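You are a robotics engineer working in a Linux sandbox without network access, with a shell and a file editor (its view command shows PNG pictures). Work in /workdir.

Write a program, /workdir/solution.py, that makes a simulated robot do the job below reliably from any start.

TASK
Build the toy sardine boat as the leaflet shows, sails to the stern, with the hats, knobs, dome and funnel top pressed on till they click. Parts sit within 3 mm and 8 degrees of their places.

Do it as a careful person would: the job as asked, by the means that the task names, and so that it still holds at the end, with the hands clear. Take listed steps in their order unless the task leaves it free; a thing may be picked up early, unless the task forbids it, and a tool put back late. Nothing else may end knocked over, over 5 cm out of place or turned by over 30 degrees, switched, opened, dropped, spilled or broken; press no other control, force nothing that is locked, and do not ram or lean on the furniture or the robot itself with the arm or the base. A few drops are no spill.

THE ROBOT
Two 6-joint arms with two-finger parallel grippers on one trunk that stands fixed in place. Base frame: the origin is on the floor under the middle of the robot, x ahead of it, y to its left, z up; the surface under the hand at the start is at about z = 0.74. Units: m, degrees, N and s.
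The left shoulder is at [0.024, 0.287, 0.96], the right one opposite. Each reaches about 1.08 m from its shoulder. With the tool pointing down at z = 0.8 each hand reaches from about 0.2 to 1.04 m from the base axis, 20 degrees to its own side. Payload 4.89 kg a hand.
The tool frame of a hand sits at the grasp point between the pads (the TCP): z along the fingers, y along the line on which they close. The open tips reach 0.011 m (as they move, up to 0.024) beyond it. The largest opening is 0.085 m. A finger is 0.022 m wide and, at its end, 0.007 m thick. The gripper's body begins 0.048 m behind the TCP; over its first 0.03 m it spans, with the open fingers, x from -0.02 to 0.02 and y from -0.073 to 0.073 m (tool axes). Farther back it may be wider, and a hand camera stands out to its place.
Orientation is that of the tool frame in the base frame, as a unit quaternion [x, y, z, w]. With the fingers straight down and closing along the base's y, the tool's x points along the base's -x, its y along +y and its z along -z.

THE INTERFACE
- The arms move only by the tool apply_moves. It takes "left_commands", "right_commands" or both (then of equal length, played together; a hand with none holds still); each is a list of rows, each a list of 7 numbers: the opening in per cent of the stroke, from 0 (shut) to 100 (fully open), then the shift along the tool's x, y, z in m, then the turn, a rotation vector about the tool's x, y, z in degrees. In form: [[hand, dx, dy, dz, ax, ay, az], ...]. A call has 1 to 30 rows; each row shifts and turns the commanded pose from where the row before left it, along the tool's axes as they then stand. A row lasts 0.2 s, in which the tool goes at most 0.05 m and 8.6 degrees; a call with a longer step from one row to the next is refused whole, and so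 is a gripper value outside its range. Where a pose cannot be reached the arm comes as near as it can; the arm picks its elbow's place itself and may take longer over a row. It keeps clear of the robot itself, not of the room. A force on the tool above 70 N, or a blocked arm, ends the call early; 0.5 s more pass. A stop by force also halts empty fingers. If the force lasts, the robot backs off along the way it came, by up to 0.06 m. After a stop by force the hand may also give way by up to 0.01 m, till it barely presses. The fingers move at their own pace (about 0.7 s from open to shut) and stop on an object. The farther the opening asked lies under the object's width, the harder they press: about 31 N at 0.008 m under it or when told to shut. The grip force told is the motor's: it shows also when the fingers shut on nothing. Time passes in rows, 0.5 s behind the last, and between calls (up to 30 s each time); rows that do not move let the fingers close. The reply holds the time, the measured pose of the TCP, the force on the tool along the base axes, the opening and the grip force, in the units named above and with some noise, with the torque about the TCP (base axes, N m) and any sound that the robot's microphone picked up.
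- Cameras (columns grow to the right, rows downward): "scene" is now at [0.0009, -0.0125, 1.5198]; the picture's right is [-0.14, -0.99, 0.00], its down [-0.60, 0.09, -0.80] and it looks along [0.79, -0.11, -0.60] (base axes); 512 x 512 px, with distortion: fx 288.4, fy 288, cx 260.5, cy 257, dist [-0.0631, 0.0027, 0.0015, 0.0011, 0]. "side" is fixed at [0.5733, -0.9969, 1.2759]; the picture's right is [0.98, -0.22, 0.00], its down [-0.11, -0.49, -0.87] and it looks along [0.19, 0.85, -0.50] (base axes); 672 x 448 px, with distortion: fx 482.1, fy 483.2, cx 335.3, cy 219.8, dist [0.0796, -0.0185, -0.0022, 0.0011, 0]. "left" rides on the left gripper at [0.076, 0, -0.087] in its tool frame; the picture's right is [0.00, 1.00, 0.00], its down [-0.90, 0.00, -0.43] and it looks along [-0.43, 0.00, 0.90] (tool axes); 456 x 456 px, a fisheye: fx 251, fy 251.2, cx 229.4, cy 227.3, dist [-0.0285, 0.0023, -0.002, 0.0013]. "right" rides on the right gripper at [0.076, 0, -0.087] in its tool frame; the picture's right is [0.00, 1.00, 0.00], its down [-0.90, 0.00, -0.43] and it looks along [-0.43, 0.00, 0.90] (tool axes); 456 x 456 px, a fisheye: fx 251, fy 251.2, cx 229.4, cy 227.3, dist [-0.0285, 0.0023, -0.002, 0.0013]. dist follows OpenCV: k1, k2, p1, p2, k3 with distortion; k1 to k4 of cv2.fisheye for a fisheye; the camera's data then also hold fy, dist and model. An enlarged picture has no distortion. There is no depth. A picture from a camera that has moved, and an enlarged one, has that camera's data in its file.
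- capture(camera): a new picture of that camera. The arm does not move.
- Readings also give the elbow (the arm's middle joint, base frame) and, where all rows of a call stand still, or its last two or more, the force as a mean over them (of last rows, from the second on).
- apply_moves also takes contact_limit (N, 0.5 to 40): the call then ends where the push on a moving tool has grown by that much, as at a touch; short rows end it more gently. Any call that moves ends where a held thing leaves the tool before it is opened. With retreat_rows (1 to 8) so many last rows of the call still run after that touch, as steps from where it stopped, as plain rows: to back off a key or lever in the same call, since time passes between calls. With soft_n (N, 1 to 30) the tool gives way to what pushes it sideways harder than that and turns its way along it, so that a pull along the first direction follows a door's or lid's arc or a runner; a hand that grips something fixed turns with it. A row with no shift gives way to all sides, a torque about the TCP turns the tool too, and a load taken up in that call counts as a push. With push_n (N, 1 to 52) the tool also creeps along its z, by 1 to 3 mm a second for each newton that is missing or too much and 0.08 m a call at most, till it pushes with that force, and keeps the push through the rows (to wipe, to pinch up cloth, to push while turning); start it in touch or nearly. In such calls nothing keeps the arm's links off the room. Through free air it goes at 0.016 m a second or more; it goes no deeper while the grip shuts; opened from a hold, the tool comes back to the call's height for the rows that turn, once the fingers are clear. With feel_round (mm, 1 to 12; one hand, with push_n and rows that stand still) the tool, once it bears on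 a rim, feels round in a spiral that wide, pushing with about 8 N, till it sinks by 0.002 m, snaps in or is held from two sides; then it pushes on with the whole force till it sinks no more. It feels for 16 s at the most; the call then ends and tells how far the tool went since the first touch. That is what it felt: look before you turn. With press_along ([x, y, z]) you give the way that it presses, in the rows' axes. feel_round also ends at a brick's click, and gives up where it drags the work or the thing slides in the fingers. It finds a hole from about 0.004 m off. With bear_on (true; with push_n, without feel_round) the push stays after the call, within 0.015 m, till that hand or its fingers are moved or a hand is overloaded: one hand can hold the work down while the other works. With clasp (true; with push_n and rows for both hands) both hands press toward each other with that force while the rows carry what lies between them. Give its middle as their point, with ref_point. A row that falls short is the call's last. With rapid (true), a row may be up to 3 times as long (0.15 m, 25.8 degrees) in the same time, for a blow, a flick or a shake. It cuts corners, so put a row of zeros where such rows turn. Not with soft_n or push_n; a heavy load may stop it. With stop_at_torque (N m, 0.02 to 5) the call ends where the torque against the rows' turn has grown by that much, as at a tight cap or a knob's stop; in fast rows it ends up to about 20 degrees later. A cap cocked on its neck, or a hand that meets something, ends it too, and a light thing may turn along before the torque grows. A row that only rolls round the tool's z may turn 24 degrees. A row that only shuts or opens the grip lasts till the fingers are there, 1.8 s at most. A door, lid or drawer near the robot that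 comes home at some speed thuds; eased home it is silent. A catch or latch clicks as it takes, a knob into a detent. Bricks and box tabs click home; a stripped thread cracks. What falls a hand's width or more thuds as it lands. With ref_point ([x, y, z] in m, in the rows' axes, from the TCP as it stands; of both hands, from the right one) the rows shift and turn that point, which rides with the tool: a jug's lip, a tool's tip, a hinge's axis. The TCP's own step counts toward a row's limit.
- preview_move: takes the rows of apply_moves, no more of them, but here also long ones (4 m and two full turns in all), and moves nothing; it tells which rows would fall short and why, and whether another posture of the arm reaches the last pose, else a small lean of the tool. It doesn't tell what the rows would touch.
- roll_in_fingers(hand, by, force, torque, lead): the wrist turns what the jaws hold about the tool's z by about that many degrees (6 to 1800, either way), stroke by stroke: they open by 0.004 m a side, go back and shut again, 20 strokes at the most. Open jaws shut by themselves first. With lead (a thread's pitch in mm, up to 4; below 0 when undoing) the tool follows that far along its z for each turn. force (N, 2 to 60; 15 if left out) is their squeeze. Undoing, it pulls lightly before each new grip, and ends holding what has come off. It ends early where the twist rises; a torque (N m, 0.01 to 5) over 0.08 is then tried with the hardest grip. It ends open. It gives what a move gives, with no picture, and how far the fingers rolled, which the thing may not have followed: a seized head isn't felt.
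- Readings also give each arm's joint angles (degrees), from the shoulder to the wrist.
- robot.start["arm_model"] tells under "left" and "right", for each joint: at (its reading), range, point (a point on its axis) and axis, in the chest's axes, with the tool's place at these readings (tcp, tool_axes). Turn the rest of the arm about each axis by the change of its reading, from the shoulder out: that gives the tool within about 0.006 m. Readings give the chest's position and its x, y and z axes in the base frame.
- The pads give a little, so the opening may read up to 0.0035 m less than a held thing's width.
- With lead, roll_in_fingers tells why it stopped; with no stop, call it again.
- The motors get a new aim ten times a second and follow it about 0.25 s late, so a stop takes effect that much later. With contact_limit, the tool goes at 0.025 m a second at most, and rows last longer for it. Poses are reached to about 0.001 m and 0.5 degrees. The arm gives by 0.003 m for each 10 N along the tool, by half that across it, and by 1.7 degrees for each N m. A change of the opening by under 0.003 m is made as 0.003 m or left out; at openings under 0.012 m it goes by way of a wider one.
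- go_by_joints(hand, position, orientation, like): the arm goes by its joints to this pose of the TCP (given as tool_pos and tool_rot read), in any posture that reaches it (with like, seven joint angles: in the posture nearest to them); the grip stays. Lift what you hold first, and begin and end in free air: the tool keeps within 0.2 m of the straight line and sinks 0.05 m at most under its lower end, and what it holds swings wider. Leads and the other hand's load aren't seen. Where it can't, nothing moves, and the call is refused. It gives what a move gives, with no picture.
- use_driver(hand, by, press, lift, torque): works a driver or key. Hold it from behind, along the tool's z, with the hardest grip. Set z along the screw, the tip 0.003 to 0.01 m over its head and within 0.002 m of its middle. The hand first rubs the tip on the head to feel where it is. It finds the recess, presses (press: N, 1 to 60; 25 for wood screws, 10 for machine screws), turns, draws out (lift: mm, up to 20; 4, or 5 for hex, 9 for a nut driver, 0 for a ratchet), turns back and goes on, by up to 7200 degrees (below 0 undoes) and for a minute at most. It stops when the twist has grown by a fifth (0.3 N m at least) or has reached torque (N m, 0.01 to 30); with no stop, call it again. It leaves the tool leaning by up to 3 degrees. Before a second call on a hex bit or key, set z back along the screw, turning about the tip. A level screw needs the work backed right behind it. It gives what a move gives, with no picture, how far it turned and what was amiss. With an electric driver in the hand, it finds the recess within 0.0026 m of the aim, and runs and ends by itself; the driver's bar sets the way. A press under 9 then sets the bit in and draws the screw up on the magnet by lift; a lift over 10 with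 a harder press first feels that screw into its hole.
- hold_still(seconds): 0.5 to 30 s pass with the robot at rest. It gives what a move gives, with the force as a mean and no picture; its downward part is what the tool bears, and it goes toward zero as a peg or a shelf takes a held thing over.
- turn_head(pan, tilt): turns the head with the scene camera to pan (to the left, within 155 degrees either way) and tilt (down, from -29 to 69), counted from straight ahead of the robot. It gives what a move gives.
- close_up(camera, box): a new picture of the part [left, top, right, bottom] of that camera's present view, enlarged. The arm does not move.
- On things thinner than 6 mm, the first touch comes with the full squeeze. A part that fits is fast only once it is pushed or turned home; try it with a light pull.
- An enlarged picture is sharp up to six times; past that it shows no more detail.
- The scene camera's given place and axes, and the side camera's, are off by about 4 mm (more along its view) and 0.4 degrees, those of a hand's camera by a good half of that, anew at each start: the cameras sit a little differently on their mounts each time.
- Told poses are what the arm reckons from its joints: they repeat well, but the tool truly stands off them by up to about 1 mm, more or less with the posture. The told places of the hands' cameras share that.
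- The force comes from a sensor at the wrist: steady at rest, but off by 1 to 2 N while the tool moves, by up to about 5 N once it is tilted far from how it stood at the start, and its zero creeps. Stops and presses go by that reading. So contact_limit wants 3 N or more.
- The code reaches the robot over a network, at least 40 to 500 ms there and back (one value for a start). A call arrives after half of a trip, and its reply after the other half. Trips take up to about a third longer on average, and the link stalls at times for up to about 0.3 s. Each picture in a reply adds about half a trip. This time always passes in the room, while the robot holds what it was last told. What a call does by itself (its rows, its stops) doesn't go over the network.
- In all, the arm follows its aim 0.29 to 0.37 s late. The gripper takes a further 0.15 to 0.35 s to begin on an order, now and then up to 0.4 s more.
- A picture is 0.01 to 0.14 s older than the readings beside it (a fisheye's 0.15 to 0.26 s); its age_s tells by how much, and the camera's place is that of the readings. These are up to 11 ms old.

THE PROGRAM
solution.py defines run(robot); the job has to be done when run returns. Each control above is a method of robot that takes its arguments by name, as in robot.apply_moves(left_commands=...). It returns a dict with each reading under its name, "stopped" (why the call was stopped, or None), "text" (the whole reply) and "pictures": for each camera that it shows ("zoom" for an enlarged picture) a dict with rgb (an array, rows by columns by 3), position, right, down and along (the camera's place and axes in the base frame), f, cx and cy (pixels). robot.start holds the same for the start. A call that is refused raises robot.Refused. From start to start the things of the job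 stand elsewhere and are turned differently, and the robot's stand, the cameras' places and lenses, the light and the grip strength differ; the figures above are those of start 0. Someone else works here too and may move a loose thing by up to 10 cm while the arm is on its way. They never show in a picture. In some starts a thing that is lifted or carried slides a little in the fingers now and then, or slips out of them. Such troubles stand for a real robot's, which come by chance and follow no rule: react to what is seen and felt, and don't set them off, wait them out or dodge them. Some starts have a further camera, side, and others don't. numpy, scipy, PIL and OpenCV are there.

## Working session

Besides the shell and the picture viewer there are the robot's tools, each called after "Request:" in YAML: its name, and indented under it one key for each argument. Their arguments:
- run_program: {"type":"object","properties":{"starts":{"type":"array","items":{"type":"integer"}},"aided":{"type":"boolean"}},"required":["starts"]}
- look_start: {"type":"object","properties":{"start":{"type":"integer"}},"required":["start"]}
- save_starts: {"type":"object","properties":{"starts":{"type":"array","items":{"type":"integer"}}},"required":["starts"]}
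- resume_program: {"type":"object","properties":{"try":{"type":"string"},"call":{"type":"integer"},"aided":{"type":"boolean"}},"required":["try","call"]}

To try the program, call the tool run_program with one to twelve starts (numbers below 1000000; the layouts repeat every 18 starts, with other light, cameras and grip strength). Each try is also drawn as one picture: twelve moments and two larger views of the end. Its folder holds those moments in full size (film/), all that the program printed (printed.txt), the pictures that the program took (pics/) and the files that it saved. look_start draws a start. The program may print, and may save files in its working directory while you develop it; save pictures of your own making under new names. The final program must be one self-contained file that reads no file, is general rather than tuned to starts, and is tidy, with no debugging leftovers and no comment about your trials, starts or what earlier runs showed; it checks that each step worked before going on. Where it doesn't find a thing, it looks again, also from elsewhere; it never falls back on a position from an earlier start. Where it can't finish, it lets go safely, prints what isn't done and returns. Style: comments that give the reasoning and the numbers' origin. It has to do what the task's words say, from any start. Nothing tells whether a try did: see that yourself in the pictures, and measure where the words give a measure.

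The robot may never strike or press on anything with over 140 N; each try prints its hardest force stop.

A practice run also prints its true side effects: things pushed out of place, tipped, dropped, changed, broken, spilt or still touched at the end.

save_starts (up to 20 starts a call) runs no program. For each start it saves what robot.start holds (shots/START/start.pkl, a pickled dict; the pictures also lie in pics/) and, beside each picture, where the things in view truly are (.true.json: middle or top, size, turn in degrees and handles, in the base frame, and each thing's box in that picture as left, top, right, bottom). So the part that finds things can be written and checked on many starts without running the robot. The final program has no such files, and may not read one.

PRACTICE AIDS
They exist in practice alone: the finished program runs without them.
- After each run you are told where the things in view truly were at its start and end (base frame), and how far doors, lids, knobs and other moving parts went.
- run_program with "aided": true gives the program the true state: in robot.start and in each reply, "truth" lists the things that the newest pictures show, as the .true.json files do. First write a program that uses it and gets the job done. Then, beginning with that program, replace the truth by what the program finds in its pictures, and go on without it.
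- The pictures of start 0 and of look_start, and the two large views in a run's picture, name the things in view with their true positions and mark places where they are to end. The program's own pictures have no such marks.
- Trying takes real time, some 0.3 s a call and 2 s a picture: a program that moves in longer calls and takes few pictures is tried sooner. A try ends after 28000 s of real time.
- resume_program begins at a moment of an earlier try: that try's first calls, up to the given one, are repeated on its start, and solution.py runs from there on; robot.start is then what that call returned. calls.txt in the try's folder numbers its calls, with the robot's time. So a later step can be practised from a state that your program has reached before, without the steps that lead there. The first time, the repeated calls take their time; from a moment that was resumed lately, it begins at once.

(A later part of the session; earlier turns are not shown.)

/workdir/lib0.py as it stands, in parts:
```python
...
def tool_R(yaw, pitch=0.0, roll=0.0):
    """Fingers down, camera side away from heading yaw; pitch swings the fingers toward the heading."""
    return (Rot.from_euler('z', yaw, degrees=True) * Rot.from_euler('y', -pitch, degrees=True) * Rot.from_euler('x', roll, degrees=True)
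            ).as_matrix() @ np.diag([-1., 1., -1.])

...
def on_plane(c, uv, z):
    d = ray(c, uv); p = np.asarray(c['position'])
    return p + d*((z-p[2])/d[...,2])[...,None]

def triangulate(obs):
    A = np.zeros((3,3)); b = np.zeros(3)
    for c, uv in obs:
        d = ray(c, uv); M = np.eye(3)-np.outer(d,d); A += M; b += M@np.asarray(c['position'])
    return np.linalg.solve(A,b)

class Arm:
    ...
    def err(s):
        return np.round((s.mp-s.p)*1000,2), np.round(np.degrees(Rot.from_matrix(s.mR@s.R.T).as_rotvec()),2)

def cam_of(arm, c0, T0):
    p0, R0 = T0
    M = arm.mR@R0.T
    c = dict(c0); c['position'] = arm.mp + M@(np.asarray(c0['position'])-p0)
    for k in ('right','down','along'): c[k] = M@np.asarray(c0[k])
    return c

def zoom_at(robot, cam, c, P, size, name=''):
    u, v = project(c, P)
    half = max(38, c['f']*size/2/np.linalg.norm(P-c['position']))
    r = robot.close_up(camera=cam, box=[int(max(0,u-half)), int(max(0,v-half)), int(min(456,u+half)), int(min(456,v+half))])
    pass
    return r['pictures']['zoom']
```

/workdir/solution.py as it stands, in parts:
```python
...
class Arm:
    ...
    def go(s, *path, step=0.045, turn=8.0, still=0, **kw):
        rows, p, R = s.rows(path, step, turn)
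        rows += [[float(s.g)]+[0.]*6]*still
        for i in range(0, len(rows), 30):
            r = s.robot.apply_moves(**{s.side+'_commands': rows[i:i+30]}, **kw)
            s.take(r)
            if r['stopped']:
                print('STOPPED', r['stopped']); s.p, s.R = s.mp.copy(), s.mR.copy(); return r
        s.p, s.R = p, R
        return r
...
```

View /workdir/v/a.png

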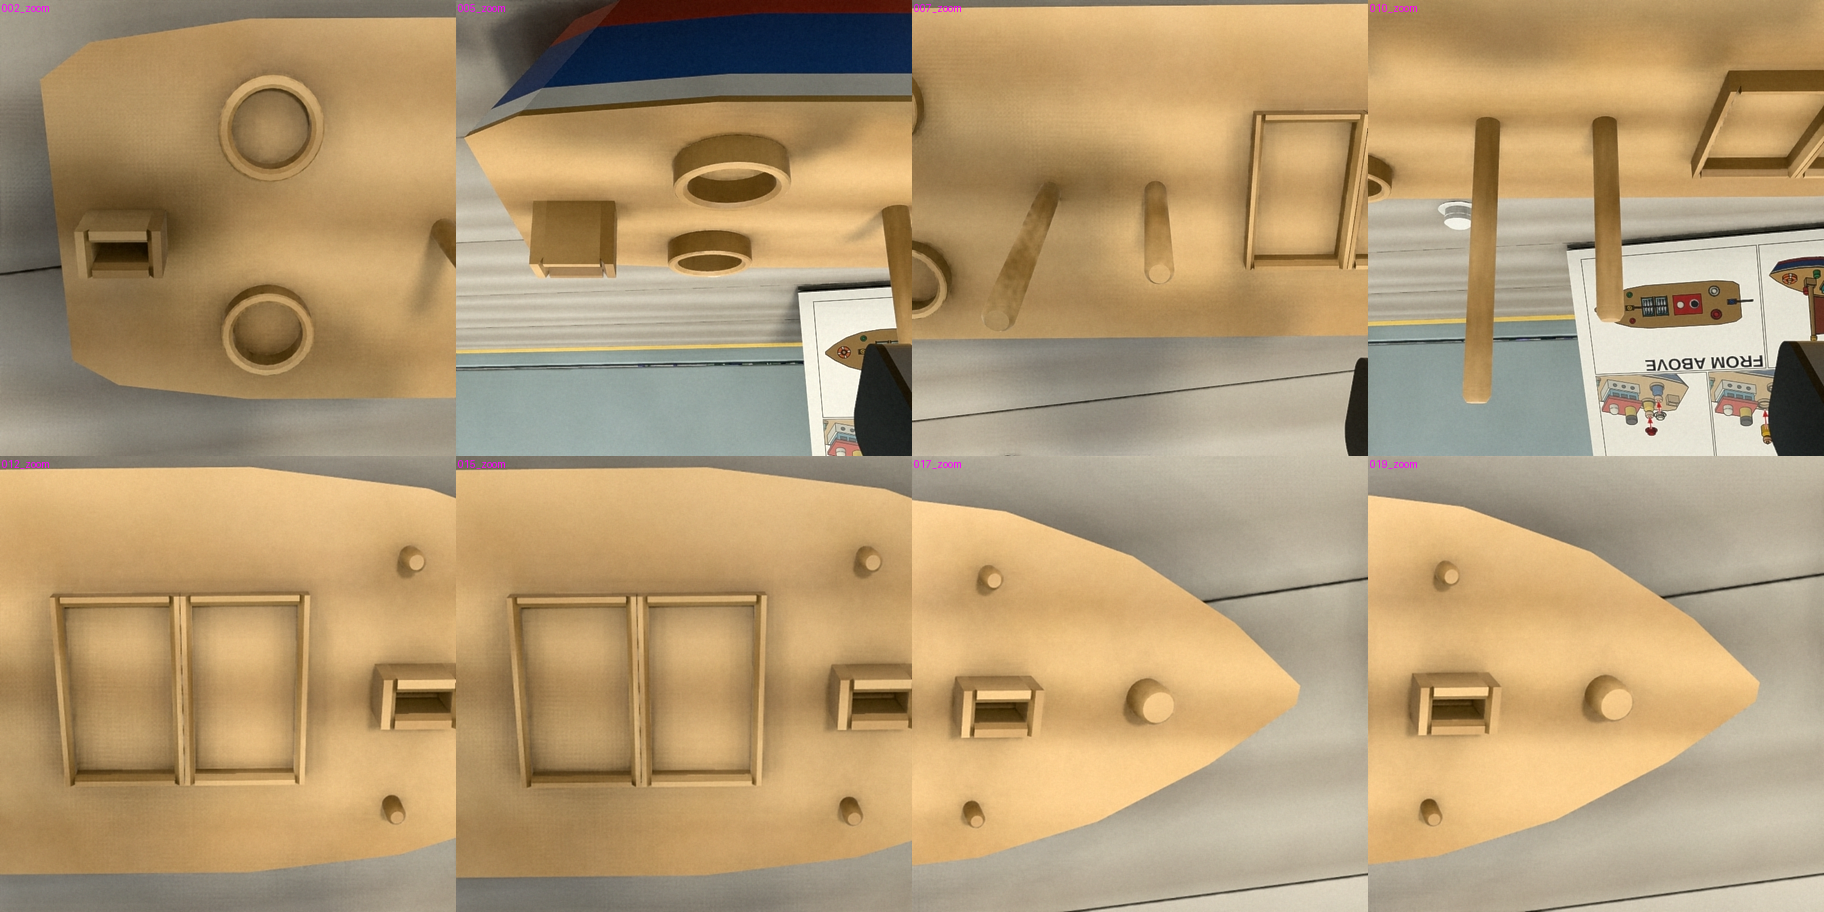

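View /workdir/v/b.png

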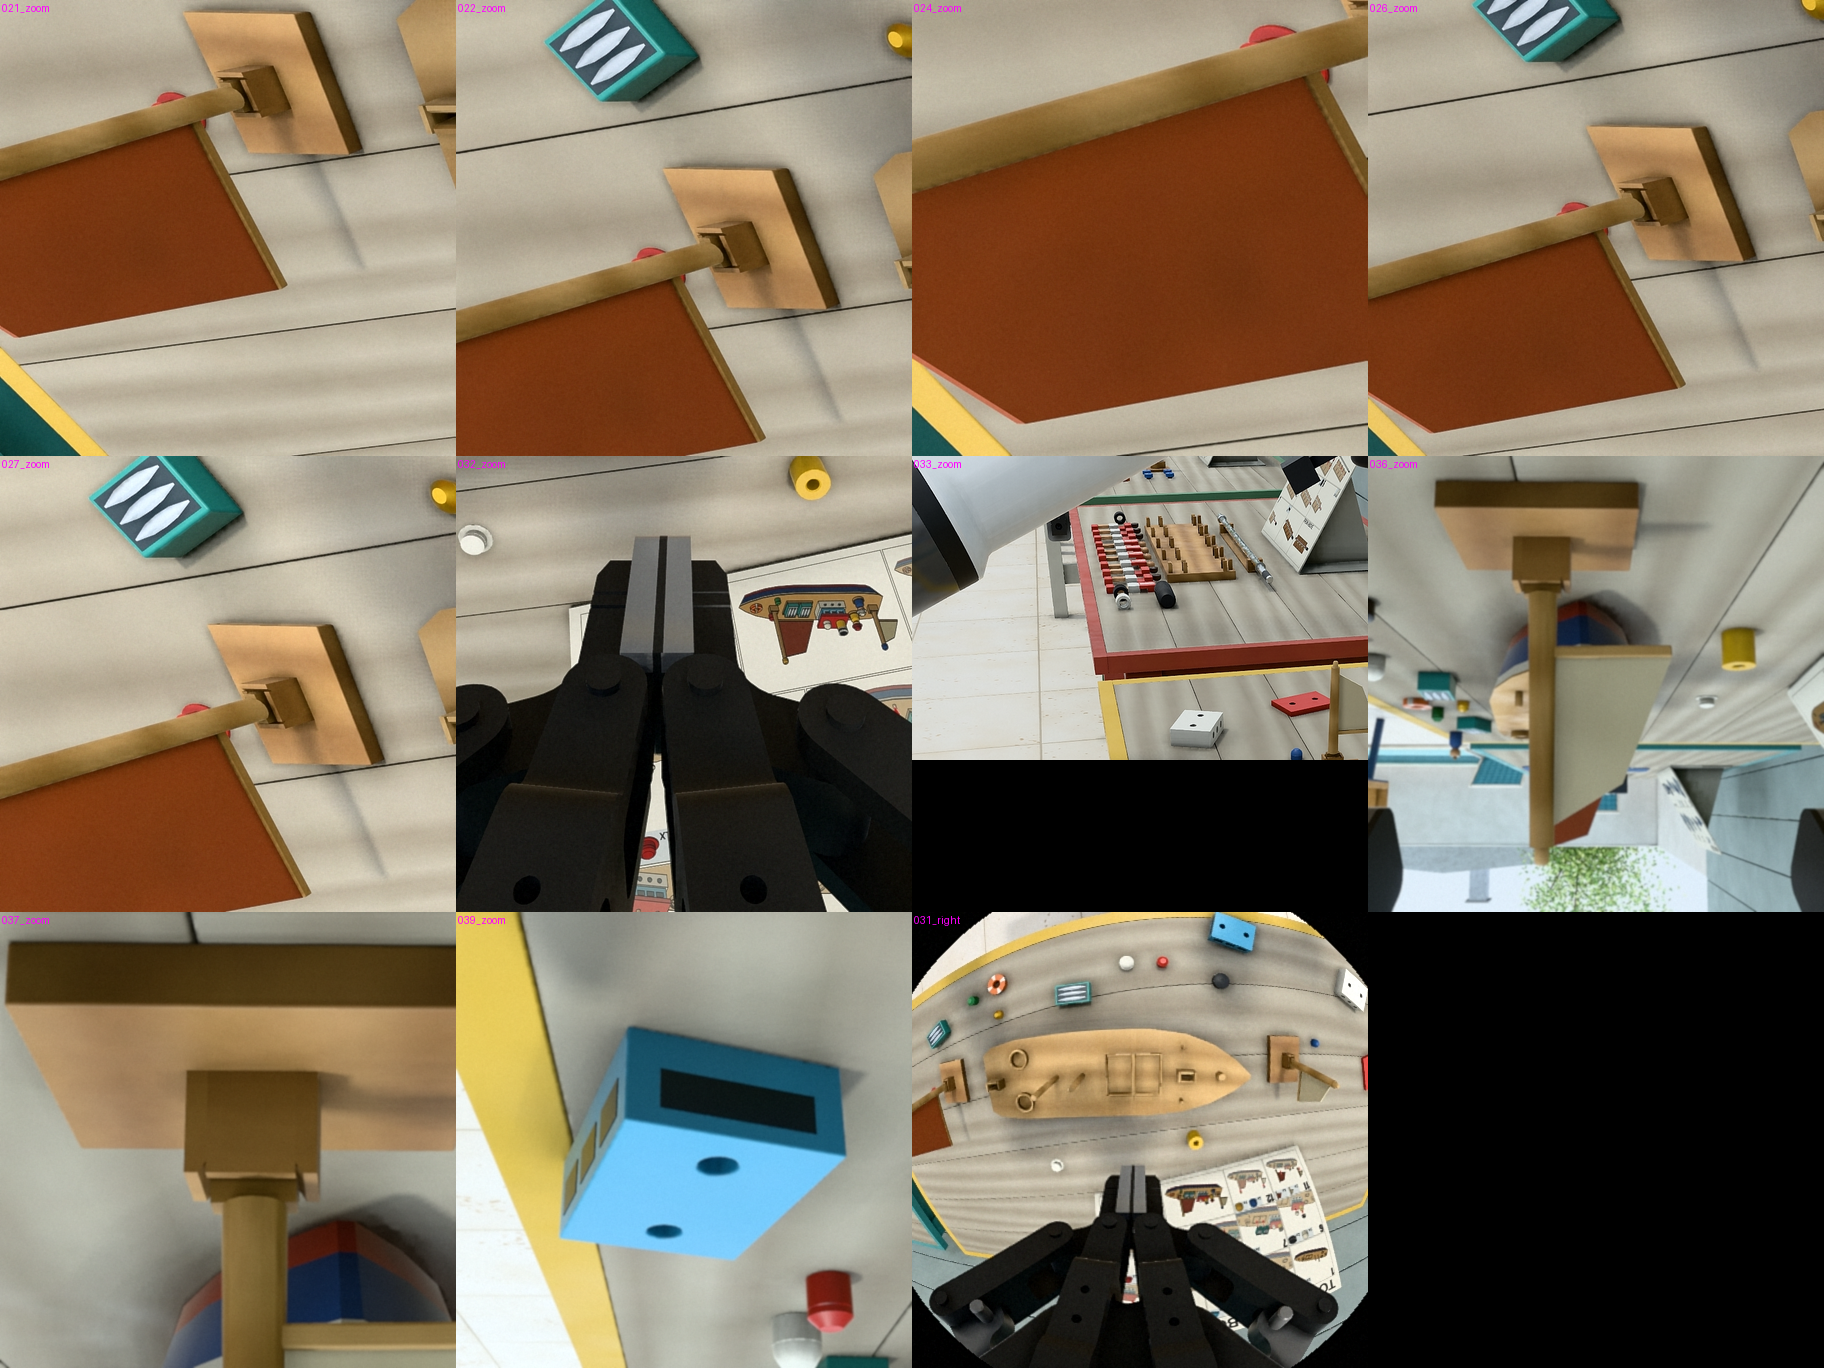

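```bash
cd /workdir; cat runs/006_start0/calls.txt | tr '\n' ';'; cat runs/006_start0/printed.txt; python3 - <<'EOF'
import json,glob
for f in sorted(glob.glob('runs/006_start0/pics/*zoom.json')):
    c=json.load(open(f)); print(f[-13:],c['position'],c['along'],c['f'])
EOF
sed -i "s/            s.take(r)$/            s.take(r); print('GO',len(rows),np.round(p,3),s.mp,r['stopped'],r[s.side+'_joint angles'], [l for l in r['text'].split(chr(10)) if l.split(':')[0] not in r])/" solution.py
```

```text
1 3.1 s apply_moves;2 3.3 s close_up;3 7.0 s apply_moves;4 7.2 s close_up;5 11.1 s apply_moves;6 11.3 s close_up;7 15.0 s apply_moves;8 15.2 s close_up;9 18.7 s apply_moves;10 18.9 s close_up;11 20.0 s apply_moves;12 20.2 s close_up;13 22.1 s apply_moves;14 22.3 s close_up;15 23.4 s apply_moves;16 23.6 s close_up;17 24.7 s apply_moves;18 24.9 s close_up;19 25.2 s close_up;20 25.6 s close_up;21 26.6 s apply_moves;22 26.8 s close_up;23 27.1 s close_up;24 28.2 s apply_moves;25 31.2 s apply_moves;26 31.4 s capture;27 31.7 s close_up;28 32.0 s close_up;29 36.9 s apply_moves;30 37.1 s close_up;31 37.5 s close_up;32 41.3 s apply_moves;33 41.5 s close_up;002_zoom.json [0.7673, -0.2456, 0.9969] [0.4248, -0.0539, -0.9037] 704.7
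005_zoom.json [0.6579, -0.2397, 0.858] [0.9349, -0.1273, -0.3314] 624.7
007_zoom.json [0.7803, -0.1456, 0.9965] [0.4257, -0.0582, -0.903] 613.6
010_zoom.json [0.6714, -0.1407, 0.8878] [0.9339, -0.1248, -0.3351] 626.6
012_zoom.json [0.7881, -0.0589, 1.0848] [0.4495, -0.0624, -0.8911] 981.8
015_zoom.json [0.7851, -0.0604, 1.1064] [0.4529, -0.0617, -0.8894] 1048.9
017_zoom.json [0.786, -0.0609, 1.1078] [0.4579, -0.0597, -0.887] 985.1
019_zoom.json [0.7829, -0.062, 1.1176] [0.4634, -0.0571, -0.8843] 1025.1
021_zoom.json [0.7834, -0.0628, 1.1187] [0.4651, -0.0563, -0.8835] 612.3
022_zoom.json [0.7834, -0.0627, 1.1186] [0.4652, -0.0563, -0.8835] 604.1
024_zoom.json [0.7834, -0.0627, 1.1187] [0.4652, -0.0563, -0.8835] 995.4
026_zoom.json [0.7838, -0.0633, 1.1203] [0.4688, -0.0549, -0.8816] 578.5
027_zoom.json [0.7838, -0.0633, 1.1203] [0.4688, -0.055, -0.8817] 602.0
032_zoom.json [0.785, -0.0651, 1.1212] [0.4721, -0.0536, -0.8799] 588.4
033_zoom.json [0.5733, -0.9969, 1.2759] [0.1865, 0.846, -0.4995] 1573.8
036_zoom.json [0.8961, 0.4076, 0.8679] [-0.0001, -0.9862, -0.1653] 576.5
037_zoom.json [0.8961, 0.4076, 0.8679] [-0.0001, -0.9862, -0.1654] 1323.6
039_zoom.json [0.6604, 0.2814, 0.8483] [0.0037, -0.9098, -0.4151] 893.9
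```

Request:
run_program:
  starts: [0]

```text
start 0: the program ran to its end; ended at 40 s after 33 calls; force stops 0; side effects: none; picture: runs/007_start0/film.png
truly, at the start (base frame, m): boat hull middle [0.863, -0.107, 0.805], turned 82.0 degrees; boat cabin middle [0.729, 0.347, 0.752], turned -113.0 degrees; boat wheelhouse middle [0.661, 0.097, 0.751], turned 71.0 degrees; wheelhouse roof middle [0.894, 0.432, 0.744], turned 19.0 degrees; boat funnel middle [0.998, 0.005, 0.753], turned 25.0 degrees; red boat lamp middle [0.711, -0.015, 0.749], turned -17.0 degrees; green boat lamp middle [0.69, -0.321, 0.749], turned 142.0 degrees; boat lifebuoy middle [0.68, -0.27, 0.744], turned -89.0 degrees; sardine block middle [0.738, -0.147, 0.749], turned -7.0 degrees; sardine block middle [0.717, -0.418, 0.749], turned 18.0 degrees; toy skipper middle [0.654, -0.565, 0.764], turned 73.0 degrees; toy deckhand middle [0.866, -0.541, 0.764], turned 128.0 degrees; main sail middle [0.866, -0.419, 0.844], turned 171.0 degrees; mizzen sail middle [0.896, 0.172, 0.82], turned 180.0 degrees; funnel top middle [0.744, 0.068, 0.746], turned 173.0 degrees; radar dome middle [0.706, -0.065, 0.751], turned -72.0 degrees
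truly, at the end (base frame, m): boat hull middle [0.863, -0.107, 0.805], turned 82.0 degrees; boat cabin middle [0.729, 0.347, 0.752], turned -113.0 degrees; boat wheelhouse middle [0.661, 0.097, 0.751], turned 71.0 degrees; wheelhouse roof middle [0.894, 0.432, 0.744], turned 19.0 degrees; boat funnel middle [0.998, 0.005, 0.753], turned 25.0 degrees; red boat lamp middle [0.711, -0.015, 0.749], turned -17.0 degrees; green boat lamp middle [0.69, -0.321, 0.749], turned 142.0 degrees; boat lifebuoy middle [0.68, -0.27, 0.744], turned -89.0 degrees; sardine block middle [0.738, -0.147, 0.749], turned -7.0 degrees; sardine block middle [0.717, -0.418, 0.749], turned 18.0 degrees; toy skipper middle [0.654, -0.565, 0.764], turned 73.0 degrees; toy deckhand middle [0.866, -0.541, 0.764], turned 128.0 degrees; main sail middle [0.866, -0.419, 0.844], turned 171.0 degrees; mizzen sail middle [0.896, 0.172, 0.82], turned 180.0 degrees; funnel top middle [0.744, 0.068, 0.746], turned 173.0 degrees; radar dome middle [0.706, -0.065, 0.751], turned -72.0 degrees
GO 12 [ 0.842 -0.256  0.91 ] [ 0.8426 -0.2547  0.9098] None [2.2, 46.8, 0.0, 57.9, 104.5, 89.8, 10.0] []
GO 14 [ 0.772 -0.256  0.85 ] [ 0.7723 -0.2547  0.8503] None [5.7, 40.7, 0.0, 106.9, 191.9, 99.6, 9.5] []
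GO 15 [ 0.856 -0.157  0.91 ] [ 0.8559 -0.1553  0.91  ] None [9.2, 53.3, 0.0, 45.9, 99.2, 90.0, 17.2] []
GO 14 [ 0.786 -0.157  0.88 ] [ 0.7858 -0.1555  0.8798] None [14.9, 41.3, 0.0, 97.6, 181.6, 105.6, 16.6] []
GO 13 [ 0.869 -0.067  0.91 ] [ 0.8654 -0.0695  0.9996] None [14.9, 63.8, 0.0, 12.7, 77.9, 90.7, 23.0] []
GO 14 [ 0.799 -0.067  0.85 ] [ 0.8634 -0.0697  1.021 ] None [14.9, 67.9, 0.0, 1.2, 70.7, 90.6, 22.9] []
GO 14 [0.882 0.027 0.91 ] [ 0.8641 -0.0704  1.0237] None [14.9, 67.7, 0.0, 1.2, 70.8, 90.6, 22.9] []
GO 14 [0.812 0.027 0.85 ] [ 0.8618 -0.0712  1.0336] None [14.8, 67.0, 0.0, 1.2, 70.4, 90.6, 22.8] []
GO 23 [ 0.866 -0.559  0.904] [ 0.8622 -0.0728  1.0357] None [14.7, 66.9, 0.0, 1.2, 70.4, 90.5, 22.7] []
GO 20 [ 0.68  -0.412  0.904] [ 0.8638 -0.0729  1.0365] None [14.7, 66.8, 0.0, 1.2, 70.7, 90.5, 22.7] []
GO 10 [ 0.606 -0.379  1.069] [ 0.8651 -0.0738  1.0379] None [14.6, 66.8, 0.0, 1.2, 70.9, 90.5, 22.6] []
GO 6 [ 0.606 -0.379  1.069] [ 0.865  -0.0738  1.0378] None [14.6, 66.8, 0.0, 1.2, 70.9, 90.5, 22.6] []
GO 20 [0.896 0.292 0.88 ] [0.8962 0.2919 0.8797] None [-13.9, 58.9, 0.0, 50.2, 89.9, 37.5, -113.5] []
GO 15 [0.661 0.167 0.831] [0.6605 0.1672 0.8309] None [-3.6, 33.4, 0.0, 105.2, 135.7, 49.9, -94.7] []
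```

```bash
cd /workdir; python3 - <<'EOF'
from lib0 import *
import json
np.set_printoptions(precision=1,suppress=True)
C={n:json.load(open(f'runs/006_start0/pics/{n:03d}_zoom.json')) for n in (2,5,7,10,12,17,36,37)}
Rh=Rot.from_euler('z',82,degrees=True)
H=lambda P:Rh.inv().apply(P-np.array([0.863,-0.107,0.74]))*1000
T=lambda *o:H(triangulate([(C[n],p) for n,p in o]))
print('deck',T((2,(41,78)),(5,(9,137))),T((2,(91,42)),(5,(78,113))),T((2,(249,18)),(5,(270,101))))
print('sock',T((2,(75,231)),(5,(74,262))),T((2,(163,231)),(5,(160,262))))
print('ring',T((2,(271,128)),(5,(275,182))),T((2,(268,334)),(5,(254,260))))
print('dowel',T((7,(84,321)),(10,(109,402))),T((7,(247,273)),(10,(241,319))),T((7,(139,190)),(10,(119,121))))
print('bay',T((7,(343,114)),(10,(361,87))))
z=0.785
for n,ps,h in ((2,[(41,78),(91,42),(249,18),(72,360),(119,385),(247,398)],0),(17,[(94,55),(222,100),(325,167),(388,230),(386,246),(302,306),(187,366),(73,400)],0),(12,[(251,11),(432,33),(252,416),(400,397)],0),
  (12,[(51,141),(309,139),(305,329),(65,329),(181,140),(183,329)],.007),(12,[(416,106),(397,361)],.01),(17,[(247,250),(81,124),(63,362)],.011),(17,[(43,237),(128,237),(127,280),(46,280)],.022),(2,[(75,231),(163,231),(163,278),(80,277)],.022),(2,[(271,128),(219,128),(231,128),(268,334)],.008)):
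    print(n,h,[tuple(np.round(H(on_plane(C[n],np.array(p),z+h)),1).tolist()) for p in ps])
EOF
```

```text
deck [-205.5   46.9   42.6] [-188.5   56.6   41.7] [-143.9   63.6   42.5]
sock [-195.2    6.8   62.4] [-169.6    6.9   62.4]
ring [-138.2   34.    48.6] [-137.3  -33.9   48.8]
dowel [-84.4   0.4 132. ] [-45.7   1.  108.1] [-84.3   1.3  41.1]
bay [-11.8  30.7  47.3]
2 0 [(-204.9, 47.2, 45.0), (-189.7, 57.1, 45.0), (-145.1, 63.6, 45.0), (-204.5, -46.3, 45.0), (-188.9, -56.3, 45.0), (-143.9, -61.6, 45.0)]
17 0 [(95.5, 59.9, 45.0), (136.1, 47.1, 45.0), (171.8, 27.2, 45.0), (196.5, 7.3, 45.0), (197.0, 2.0, 45.0), (173.1, -18.3, 45.0), (137.0, -39.8, 45.0), (98.3, -52.5, 45.0)]
12 0 [(45.3, 65.4, 45.0), (96.4, 59.7, 45.0), (47.3, -59.5, 45.0), (96.6, -52.5, 45.0)]
12 0.007 [(-12.1, 31.4, 52.0), (62.3, 32.0, 52.0), (63.4, -25.9, 52.0), (-12.3, -25.9, 52.0), (25.4, 31.7, 52.0), (24.9, -25.9, 52.0)]
12 0.01 [(91.8, 41.4, 55.0), (92.7, -35.5, 55.0)]
17 0.011 [(147.4, 3.5, 56.0), (91.3, 41.6, 56.0), (91.7, -34.1, 56.0)]
17 0.022 [(80.5, 10.4, 67.0), (106.4, 10.4, 67.0), (107.5, -3.0, 67.0), (82.3, -2.9, 67.0)]
2 0.022 [(-194.2, 8.5, 67.0), (-169.2, 8.6, 67.0), (-169.8, -6.0, 67.0), (-194.0, -5.7, 67.0)]
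2 0.008 [(-138.6, 34.9, 53.0), (-153.5, 34.8, 53.0), (-150.0, 34.8, 53.0), (-137.6, -31.7, 53.0)]
```

Request:
save_starts:
  starts: [18,19,30,48,1000,54321]

```text
shots/18: start.pkl, pics/000_scene.true.json, pics/000_right.true.json, pics/000_left.true.json, pics/000_side.true.json
shots/19: start.pkl, pics/000_scene.true.json, pics/000_right.true.json, pics/000_left.true.json, pics/000_side.true.json
shots/30: start.pkl, pics/000_scene.true.json, pics/000_right.true.json, pics/000_left.true.json, pics/000_side.true.json
shots/48: start.pkl, pics/000_scene.true.json, pics/000_right.true.json, pics/000_left.true.json, pics/000_side.true.json
shots/1000: start.pkl, pics/000_scene.true.json, pics/000_right.true.json, pics/000_left.true.json, pics/000_side.true.json
shots/54321: start.pkl, pics/000_scene.true.json, pics/000_right.true.json, pics/000_left.true.json, pics/000_side.true.json
```

```bash
cd /workdir; python3 - <<'EOF'
import json,pickle
for s in (0,18,1,19,12,30,48,10,1000,15,54321):
    d=pickle.load(open(f'shots/{s}/start.pkl','rb'))
    t=json.load(open(f'shots/{s}/pics/000_scene.true.json'))['things']
    print(s,t[0]['centre'],t[0]['yaw'],t[1]['centre'],d['left_tool_pos'],list(d['pictures']),d['pictures']['left']['f'], d['head pan, tilt'])
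EOF
```

```text
0 [0.863, -0.107, 0.805] 82.0 [0.729, 0.347, 0.752] [0.5772, 0.1411, 1.065] ['scene', 'right', 'left', 'side'] 251.0 [-8.2, 37.1]
18 [0.863, -0.107, 0.805] 83.0 [0.729, 0.347, 0.752] [0.5493, 0.111, 1.0437] ['scene', 'right', 'left', 'side'] 251.0 [-6.3, 43.4]
1 [0.925, -0.091, 0.805] -83.0 [0.708, 0.332, 0.752] [0.5441, 0.1353, 1.0514] ['scene', 'right', 'left', 'side'] 251.0 [-1.8, 50.2]
19 [0.925, -0.091, 0.805] -83.0 [0.708, 0.332, 0.752] [0.6635, 0.2183, 1.0613] ['scene', 'right', 'left', 'side'] 251.0 [-3.8, 47.1]
12 [0.979, -0.015, 0.805] -93.0 [0.731, 0.373, 0.752] [0.6227, 0.1561, 1.0653] ['scene', 'right', 'left', 'side'] 251.0 [-2.9, 41.8]
30 [0.979, -0.015, 0.805] -93.0 [0.731, 0.373, 0.752] [0.6247, 0.1567, 1.051] ['scene', 'right', 'left', 'side'] 251.0 [2.6, 41.8]
48 [0.979, -0.015, 0.805] -93.0 [0.731, 0.373, 0.752] [0.5769, 0.267, 1.0424] ['scene', 'right', 'left', 'side'] 251.0 [1.4, 40.7]
10 [0.942, -0.003, 0.805] -90.0 [1.007, 0.363, 0.752] [0.576, 0.2154, 1.0473] ['scene', 'right', 'left', 'side'] 251.0 [1.5, 39.7]
1000 [0.942, -0.003, 0.805] -90.0 [1.007, 0.363, 0.752] [0.7109, 0.2788, 1.0152] ['scene', 'right', 'left', 'side'] 251.0 [-0.9, 34.0]
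15 [0.896, 0.026, 0.805] -81.0 [0.736, 0.486, 0.752] [0.5285, 0.1878, 1.0743] ['scene', 'right', 'left', 'side'] 251.0 [2.2, 34.0]
54321 [0.896, 0.026, 0.805] -81.0 [0.736, 0.486, 0.752] [0.6122, 0.2576, 1.015] ['scene', 'right', 'left', 'side'] 251.0 [8.6, 50.6]
```

```bash
cd /workdir; cat > kin0.py <<'EOF'
UPPER, FORE, SIDE, WRIST, HAND = 0.425, 0.392, 0.134, 0.100, 0.242
BASE = np.array([0.06, 0.42, 0.96])
def ik(side, p, R):
    m = np.array([1., 1. if side=='left' else -1., 1.])
    xt, zt = R[:,0]*m, R[:,2]*m
    W = np.asarray(p)*m - HAND*zt - BASE
    rho = np.hypot(W[0], W[1])
    phi = np.arctan2(W[1], W[0]) + np.arcsin(SIDE/rho)
    u = np.array([np.cos(phi), np.sin(phi), 0]); n = np.array([-u[1], u[0], 0])
    a = np.cross(zt, n); a /= np.linalg.norm(a)
    h, v = W@u - WRIST*(a@u), W[2]-WRIST*a[2]
    c = (h*h+v*v-UPPER**2-FORE**2)/(2*UPPER*FORE)
    if abs(c) > 1: return None
    j4 = np.arccos(c)
    j2 = np.arctan2(h, v) - np.arctan2(FORE*np.sin(j4), UPPER+FORE*c)
    j5 = j2+j4+np.arctan2(a[2], a@u)
    j6 = np.pi/2+np.arcsin(zt@n)
    j7 = np.arctan2(np.cross(a, -xt)@-zt, a@-xt)
    return np.degrees([-phi*m[1], j2, 0, j4, j5, j6, j7])
EOF
python3 - <<'EOF'
from lib0 import *
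exec(open('kin0.py').read())
np.set_printoptions(precision=1,suppress=True)
print(ik('left',[0.9643, 0.0047, 1.052],tool_R(7,45)),[21.7, 62.5, 0.0, 27.3, 130.7, 109.9, 21.1])
print(ik('right',[0.7858,-0.1555,0.8798],tool_R(-8,45)),[14.9, 41.3, 0.0, 97.6, 181.6, 105.6, 16.6])
print(ik('left',[0.8962,0.2919,0.8797],tool_R(-90,55)),[-13.9, 58.9, 0.0, 50.2, 89.9, 37.5, -113.5])
print(ik('right',[0.8559,-0.1553,0.91],tool_R(-8,0)),[9.2, 53.3, 0.0, 45.9, 99.2, 90.0, 17.2])
EOF
grep -A16 "start 17" summ.txt | cut -c1-80
```

```text
[ 21.7  62.3   0.   27.7 131.3 109.8  21.1] [21.7, 62.5, 0.0, 27.3, 130.7, 109.9, 21.1]
[-15.   41.4   0.   97.5 181.6 106.1  16.7] [14.9, 41.3, 0.0, 97.6, 181.6, 105.6, 16.6]
[ -14.    58.8    0.    50.4   90.2   37.4 -113.5] [-13.9, 58.9, 0.0, 50.2, 89.9, 37.5, -113.5]
[-9.2 53.3  0.  45.7 99.1 90.  17.2] [9.2, 53.3, 0.0, 45.9, 99.2, 90.0, 17.2]
=== start 17 [0.5745, 0.2888, 1.0818] [0.0, 1.0, 0.0, 0.0] [0.5081, -0.2361, 1.0
    boat hull [0.852, 0.052, 0.805] [0.4, 0.124, 0.13] 83.0 0 [0.74, 0.87]
    boat cabin [0.663, 0.21, 0.752] [0.072, 0.054, 0.024] 35.0 0 [0.74, 0.764]
    boat wheelhouse [0.988, 0.095, 0.751] [0.064, 0.048, 0.022] -101.0 0 [0.74, 
    wheelhouse roof [0.819, 0.585, 0.744] [0.076, 0.056, 0.008] 16.0 0 [0.74, 0.
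    boat funnel [1.023, 0.386, 0.753] [0.022, 0.022, 0.026] -121.0 0 [0.74, 0.76
    red boat lamp [0.764, 0.33, 0.749] [0.015, 0.015, 0.019] 12.0 0 [0.74, 0.759
    green boat lamp [0.736, 0.192, 0.749] [0.015, 0.015, 0.019] 16.0 0 [0.74, 0.
    boat lifebuoy [0.655, 0.093, 0.744] [0.033, 0.033, 0.009] -77.0 0 [0.74, 0.7
    sardine block [0.984, -0.024, 0.749] [0.03, 0.05, 0.019] 58.0 0 [0.74, 0.759
    sardine block [0.682, -0.267, 0.749] [0.03, 0.05, 0.019] -133.0 0 [0.74, 0.7
    toy skipper [0.732, -0.176, 0.764] [0.021, 0.021, 0.048] -127.0 0 [0.74, 0.7
    toy deckhand [0.756, -0.318, 0.764] [0.021, 0.021, 0.048] -1.0 0 [0.74, 0.78
    main sail [0.93, -0.291, 0.844] [0.113, 0.012, 0.187] -151.0 2 [0.749, 0.939
    mizzen sail [0.899, 0.309, 0.82] [0.063, 0.012, 0.137] 162.0 1 [0.751, 0.889
    funnel top [0.73, -0.005, 0.746] [0.024, 0.024, 0.012] 179.0 0 [0.74, 0.751]
    radar dome [0.803, 0.409, 0.751] [0.019, 0.019, 0.022] -50.0 0 [0.74, 0.761]
```

```bash
cd /workdir; sed -i 's/-phi\*m\[1\]/-phi/' kin0.py; cat > lib1.py <<'EOF'
import pickle
LOG=[]
class Arm2(Arm):
    def __init__(s, robot, side):
        super().__init__(robot, side); s.c0 = robot.start['pictures'][side]; s.T0=(s.mp.copy(), s.mR.copy())
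    def go(s, *path, **kw):
        for p,R in path:
            q = ik(s.side,p,R)
            assert q is not None and q[3]>17 and abs(q[6])<170, (p,q)
        return super().go(*path, **kw)
    def cam(s): return cam_of(s, s.c0, s.T0)
    def shot(s, X, size, name):
        z = zoom_at(s.robot, s.side, s.cam(), np.array(X), size)
        LOG.append(dict(name=name, side=s.side, pic={k:v for k,v in z.items()}, p=s.mp, R=s.mR, open=s.open, q=s.r[s.side+'_joint angles']))
        return z
    def view(s, X, T, R, size, name, h=0.97):
        up = lambda p: np.array([p[0],p[1],max(p[2],h)])
        s.go((up(s.p),s.R),(up(T),R),(np.array(T),R), still=3)
        return s.shot(X,size,name)
    def park(s):
        s.go((np.array([s.p[0],s.p[1],max(s.p[2],0.97)]),s.R),(np.array([0.5,0.55 if s.side=='left' else -0.55,1.03]),tool_R(0)))
def save():
    pickle.dump(LOG,open('log.pkl','wb'))
EOF
cat lib0.py kin0.py lib1.py > solution.py; cat >> solution.py <<'EOF'

def run(robot):
  try:
    H = lambda x,y,z: np.array([0.852,0.052,0.74])+Rot.from_euler('z',83,degrees=True).apply([x,y,z])
    L, A = Arm2(robot,'left'), Arm2(robot,'right')
    A.park()
    for x in (0.15,0.06,-0.05,-0.15):
        X = H(x,0,0.05 if x!=-0.05 else 0.08)
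        L.view(X, H(x,0,0.165)+[-0.02,0,0], tool_R(-7,12), 0.15, 'hull',0.91)
        L.view(X, H(x,0,0.15)+[-0.06,0,0], tool_R(-7,42), 0.14, 'hull',0.91)
    for x,yaw,pitch in ((0.1,-70,15),(0.05,50,10),(-0.1,-75,25),(0.0,-150,-20)):
        X = H(x,0,0.05)
        L.view(X, H(x,0,0.18)+[-0.03,0,0], tool_R(yaw,pitch), 0.2, 'hull',0.92)
    X = np.array([0.899,0.309,0.82]); M = np.array([0.875,0.317,0.82])
    L.go((np.array([0.75,0.2,1.0]),tool_R(-60,20)))
    L.view(X, X+[0.04,0.13,0.07], tool_R(-108,50), 0.17, 'mizzen')
    L.shot(M+[0,0,0.06],0.04,'mizzen'); L.shot(M+[0,0,-0.05],0.08,'mizzen')
    L.view(M, M+[-0.12,0.04,0.07], tool_R(-18,50), 0.17, 'mizzen')
    L.shot(M+[0,0,0.06],0.04,'mizzen'); L.shot(M+[0,0,-0.05],0.08,'mizzen')
    L.view(M, M+[-0.03,0.04,0.13], tool_R(-60,10), 0.17, 'mizzen')
    L.park()
    for g in (100,80,60,40,25,12,0):
        L.g=g; L.go(still=7); L.shot(L.mp+L.mR@[0,0,0.01],0.11 if g>50 else 0.07,'finger')
    L.g=100; L.go(still=4)
    for x,yaw,pitch,z in ((-0.15,-7,12,0.17),(-0.15,45,30,0.16),(-0.05,10,20,0.18),(-0.1,80,20,0.18),(0.02,30,42,0.18),(-0.12,160,-20,0.18)):
        X = H(x,0,0.05)
        A.view(X, H(x,0,z)+[-0.04,0,0], tool_R(yaw,pitch), 0.17, 'hull',0.92)
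    A.go((np.array([0.7,-0.2,1.0]),tool_R(80,10)))
    X = np.array([0.93,-0.291,0.844]); M = np.array([0.885,-0.316,0.844])
    A.view(X, X+[0.0,-0.16,0.08], tool_R(100,50), 0.24, 'main',1.0)
    A.shot(M+[0,0,0.085],0.04,'main'); A.shot(M+[0,0,-0.07],0.08,'main')
    A.view(M, M+[-0.13,-0.07,0.07], tool_R(29,50), 0.24, 'main',1.0)
    A.shot(M+[0,0,0.085],0.04,'main'); A.shot(M+[0,0,-0.07],0.08,'main')
    A.view(M, M+[-0.03,-0.06,0.14], tool_R(70,20), 0.22, 'main',1.0)
    A.park()
    for g in (100,40):
        A.g=g; A.go(still=7); A.shot(A.mp+A.mR@[0,0,0.01],0.11 if g>50 else 0.07,'finger')
    # small steps
    for d in ([0,0,0],[0,0,0],[0.0003,0,0],[0.0003,0,0],[0.0003,0,0],[-0.0005,0,0],[0,0.0003,0],[0,0.0003,0],[0,-0.0005,0],[0,0,0.0003],[0,0,-0.0006]):
        A.go((A.p+d,A.R),still=1); print(d,A.mp,A.err(),A.F)
  finally:
    save()
EOF
```

```text
(no output)
```

Request:
run_program:
  starts: [17]

```text
start 17: the program crashed; ended at 49 s after 26 calls; force stops 0; side effects: none; picture: runs/009_start17/film.png
truly, at the start (base frame, m): boat hull middle [0.852, 0.052, 0.805], turned 83.0 degrees; boat cabin middle [0.663, 0.21, 0.752], turned 35.0 degrees; boat wheelhouse middle [0.988, 0.095, 0.751], turned -101.0 degrees; wheelhouse roof middle [0.819, 0.585, 0.744], turned 16.0 degrees; boat funnel middle [1.023, 0.386, 0.753], turned -121.0 degrees; red boat lamp middle [0.764, 0.33, 0.749], turned 12.0 degrees; green boat lamp middle [0.736, 0.192, 0.749], turned 16.0 degrees; boat lifebuoy middle [0.655, 0.093, 0.744], turned -77.0 degrees; sardine block middle [0.984, -0.024, 0.749], turned 58.0 degrees; sardine block middle [0.682, -0.267, 0.749], turned -133.0 degrees; toy skipper middle [0.732, -0.176, 0.764],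 turned -127.0 degrees; toy deckhand middle [0.756, -0.318, 0.764], turned -1.0 degrees; main sail middle [0.93, -0.291, 0.844], turned -151.0 degrees; mizzen sail middle [0.899, 0.309, 0.82], turned 162.0 degrees; funnel top middle [0.73, -0.005, 0.746], turned 179.0 degrees; radar dome middle [0.803, 0.409, 0.751], turned -50.0 degrees
truly, at the end (base frame, m): boat hull middle [0.852, 0.052, 0.805], turned 83.0 degrees; boat cabin middle [0.663, 0.21, 0.752], turned 35.0 degrees; boat wheelhouse middle [0.988, 0.095, 0.751], turned -101.0 degrees; wheelhouse roof middle [0.819, 0.585, 0.744], turned 16.0 degrees; boat funnel middle [1.023, 0.386, 0.753], turned -121.0 degrees; red boat lamp middle [0.764, 0.33, 0.749], turned 12.0 degrees; green boat lamp middle [0.736, 0.192, 0.749], turned 16.0 degrees; boat lifebuoy middle [0.655, 0.093, 0.744], turned -77.0 degrees; sardine block middle [0.984, -0.024, 0.749], turned 58.0 degrees; sardine block middle [0.682, -0.267, 0.749], turned -133.0 degrees; toy skipper middle [0.732, -0.176, 0.764], turned -127.0 degrees; toy deckhand middle [0.756, -0.318, 0.764], turned -1.0 degrees; main sail middle [0.93, -0.291, 0.844], turned -151.0 degrees; mizzen sail middle [0.899, 0.309, 0.82], turned 162.0 degrees; funnel top middle [0.73, -0.005, 0.746], turned 179.0 degrees; radar dome middle [0.803, 0.409, 0.751], turned -50.0 degrees
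Traceback (most recent call last):
  File "solution.py", line 154, in run
    L.view(X, X+[0.04,0.13,0.07], tool_R(-108,50), 0.17, 'mizzen')
    ~~~~~~^^^^^^^^^^^^^^^^^^^^^^^^^^^^^^^^^^^^^^^^^^^^^^^^^^^^^^^^
  File "solution.py", line 133, in view
    s.go((up(s.p),s.R),(up(T),R),(np.array(T),R), still=3)
    ~~~~^^^^^^^^^^^^^^^^^^^^^^^^^^^^^^^^^^^^^^^^^^^^^^^^^^
  File "solution.py", line 124, in go
    assert q is not None and q[3]>17 and abs(q[6])<170, (p,q)
           ^^^^^^^^^^^^^^^^^^^^^^^^^^^^^^^^^^^^^^^^^^^
AssertionError: (array([0.939, 0.439, 0.97 ]), None)
```

```bash
cd /workdir; ls runs/ runs/*start17 | grep -v png | tr '\n' ' '
```

```text
runs/: 002_start0 003_start0 004_start0 005_start0 006_start0 007_start0 009_start17  runs/009_start17: calls.txt film log.pkl pics printed.txt solution.py 
```

```bash
cd /workdir; sed -i 's/assert q is not None and q\[3\]>17 and abs(q\[6\])<170, (p,q)/if not (q is not None and q[3]>15 and abs(q[6])<170): print("UNREACHABLE",p,q); return None/' lib1.py; cat lib0.py kin0.py lib1.py > solution.py; cat >> solution.py <<'EOF'

def run(robot):
  try:
    H = lambda x,y,z: np.array([0.925,-0.091,0.74])+Rot.from_euler('z',-83,degrees=True).apply([x,y,z])
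    L, A = Arm2(robot,'left'), Arm2(robot,'right')
    A.park()
    for x,yaw,pitch in ((-0.15,-7,25),(-0.15,-30,45),(-0.15,-60,30)):
        X = H(x,0,0.05)
        L.view(X, H(x,0,0.16)+[-0.07,0.02,0], tool_R(yaw,pitch), 0.2, 'hull',0.92)
    X = np.array([0.856,0.271,0.82]); M = np.array([0.831,0.274,0.82])
    L.go((np.array([0.75,0.2,1.0]),tool_R(-60,20)))
    L.view(X, X+[-0.01,0.13,0.07], tool_R(-85,50), 0.17, 'mizzen',0.95)
    L.shot(M+[0,0,0.06],0.04,'mizzen'); L.shot(M+[0,0,-0.05],0.08,'mizzen')
    L.view(M, M+[-0.12,0.02,0.07], tool_R(-8,50), 0.17, 'mizzen',0.95)
    L.shot(M+[0,0,0.06],0.04,'mizzen'); L.shot(M+[0,0,-0.05],0.08,'mizzen')
    L.view(M, M+[-0.03,0.04,0.12], tool_R(-60,10), 0.17, 'mizzen',0.95)
    L.park()
    for g in (100,80,60,40,25,12,0):
        L.g=g; L.go(still=7); L.shot(L.mp+L.mR@[0,0,0.01],0.13 if g>50 else 0.07,'finger')
    L.g=100; L.go(still=4)
    for x,yaw,pitch,z in ((0.15,7,12,0.17),(0.15,45,30,0.16),(0.05,10,20,0.16),(0.1,70,20,0.18),(0.02,30,42,0.18),(0.12,-160,-25,0.18)):
        X = H(x,0,0.05)
        A.view(X, H(x,0,z)+[-0.06,0,0], tool_R(yaw,pitch), 0.17, 'hull',0.98)
    A.go((np.array([0.7,-0.2,1.02]),tool_R(20,10)))
    X = np.array([0.805,-0.368,0.844]); M = np.array([0.757,-0.384,0.844])
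    A.view(X, X+[0.03,-0.16,0.08], tool_R(100,50), 0.24, 'main',1.0)
    A.shot(M+[0,0,0.085],0.04,'main'); A.shot(M+[0,0,-0.07],0.08,'main')
    A.view(M, M+[-0.13,-0.045,0.07], tool_R(19,50), 0.24, 'main',1.0)
    A.shot(M+[0,0,0.085],0.04,'main'); A.shot(M+[0,0,-0.07],0.08,'main')
    A.view(M, M+[-0.03,-0.06,0.14], tool_R(70,20), 0.22, 'main',1.0)
    A.park()
    for g in (100,40):
        A.g=g; A.go(still=7); A.shot(A.mp+A.mR@[0,0,0.01],0.13 if g>50 else 0.07,'finger')
    for d in ([0,0,0],[0,0,0],[0.0003,0,0],[0.0003,0,0],[0.0003,0,0],[-0.0005,0,0],[0,0.0003,0],[0,0.0003,0],[0,-0.0005,0],[0,0,0.0003],[0,0,-0.0006]):
        A.go((A.p+d,A.R),still=1); print(d,A.mp,A.err(),A.F)
  finally:
    save()
EOF
```

```text
(no output)
```

Request:
run_program:
  starts: [1]

```text
start 1: the program crashed; ended at 78 s after 54 calls; force stops 0; side effects: sb main holder was pushed out of place; sb main holder is still touched; sb main is still touched; picture: runs/010_start1/film.png
truly, at the start (base frame, m): boat hull middle [0.925, -0.091, 0.805], turned -83.0 degrees; boat cabin middle [0.708, 0.332, 0.752], turned 102.0 degrees; boat wheelhouse middle [0.921, 0.407, 0.751], turned -106.0 degrees; wheelhouse roof middle [0.722, 0.124, 0.744], turned 42.0 degrees; boat funnel middle [0.777, 0.364, 0.753], turned -176.0 degrees; red boat lamp middle [0.988, 0.199, 0.749], turned 94.0 degrees; green boat lamp middle [0.689, -0.168, 0.749], turned 4.0 degrees; boat lifebuoy middle [0.746, -0.251, 0.744], turned 68.0 degrees; sardine block middle [0.746, -0.022, 0.749], turned 101.0 degrees; sardine block middle [0.644, -0.263, 0.749], turned 85.0 degrees; toy skipper middle [0.855, -0.557, 0.764], turned 147.0 degrees; toy deckhand middle [0.675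, -0.551, 0.764], turned 44.0 degrees; main sail middle [0.805, -0.368, 0.844], turned -161.0 degrees; mizzen sail middle [0.856, 0.271, 0.82], turned 172.0 degrees; funnel top middle [0.718, 0.416, 0.746], turned -116.0 degrees; radar dome middle [0.793, 0.199, 0.751], turned -70.0 degrees
truly, at the end (base frame, m): boat hull middle [0.925, -0.091, 0.805], turned -83.0 degrees; boat cabin middle [0.708, 0.332, 0.752], turned 102.0 degrees; boat wheelhouse middle [0.921, 0.407, 0.751], turned -106.0 degrees; wheelhouse roof middle [0.722, 0.124, 0.744], turned 42.0 degrees; boat funnel middle [0.777, 0.364, 0.753], turned -176.0 degrees; red boat lamp middle [0.988, 0.199, 0.749], turned 94.0 degrees; green boat lamp middle [0.689, -0.168, 0.749], turned 4.0 degrees; boat lifebuoy middle [0.746, -0.251, 0.744], turned 68.0 degrees; sardine block middle [0.746, -0.022, 0.749], turned 101.0 degrees; sardine block middle [0.644, -0.263, 0.749], turned 85.0 degrees; toy skipper middle [0.855, -0.557, 0.764], turned 147.0 degrees; toy deckhand middle [0.675, -0.551, 0.764], turned 44.0 degrees; main sail middle [0.877, -0.397, 0.848], turned -159.0 degrees; mizzen sail middle [0.856, 0.271, 0.82], turned 172.0 degrees; funnel top middle [0.718, 0.416, 0.746], turned -116.0 degrees; radar dome middle [0.793, 0.199, 0.751], turned -70.0 degrees
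Traceback (most recent call last):
  File "solution.py", line 167, in run
    A.shot(M+[0,0,0.085],0.04,'main'); A.shot(M+[0,0,-0.07],0.08,'main')
    ~~~~~~^^^^^^^^^^^^^^^^^^^^^^^^^^^
  File "solution.py", line 128, in shot
    z = zoom_at(s.robot, s.side, s.cam(), np.array(X), size)
  File "solution.py", line 94, in zoom_at
    r = robot.close_up(camera=cam, box=[int(max(0,u-half)), int(max(0,v-half)), int(min(456,u+half)), int(min(456,v+half))])
Refused: 465 is not a number from 0 to 456
```

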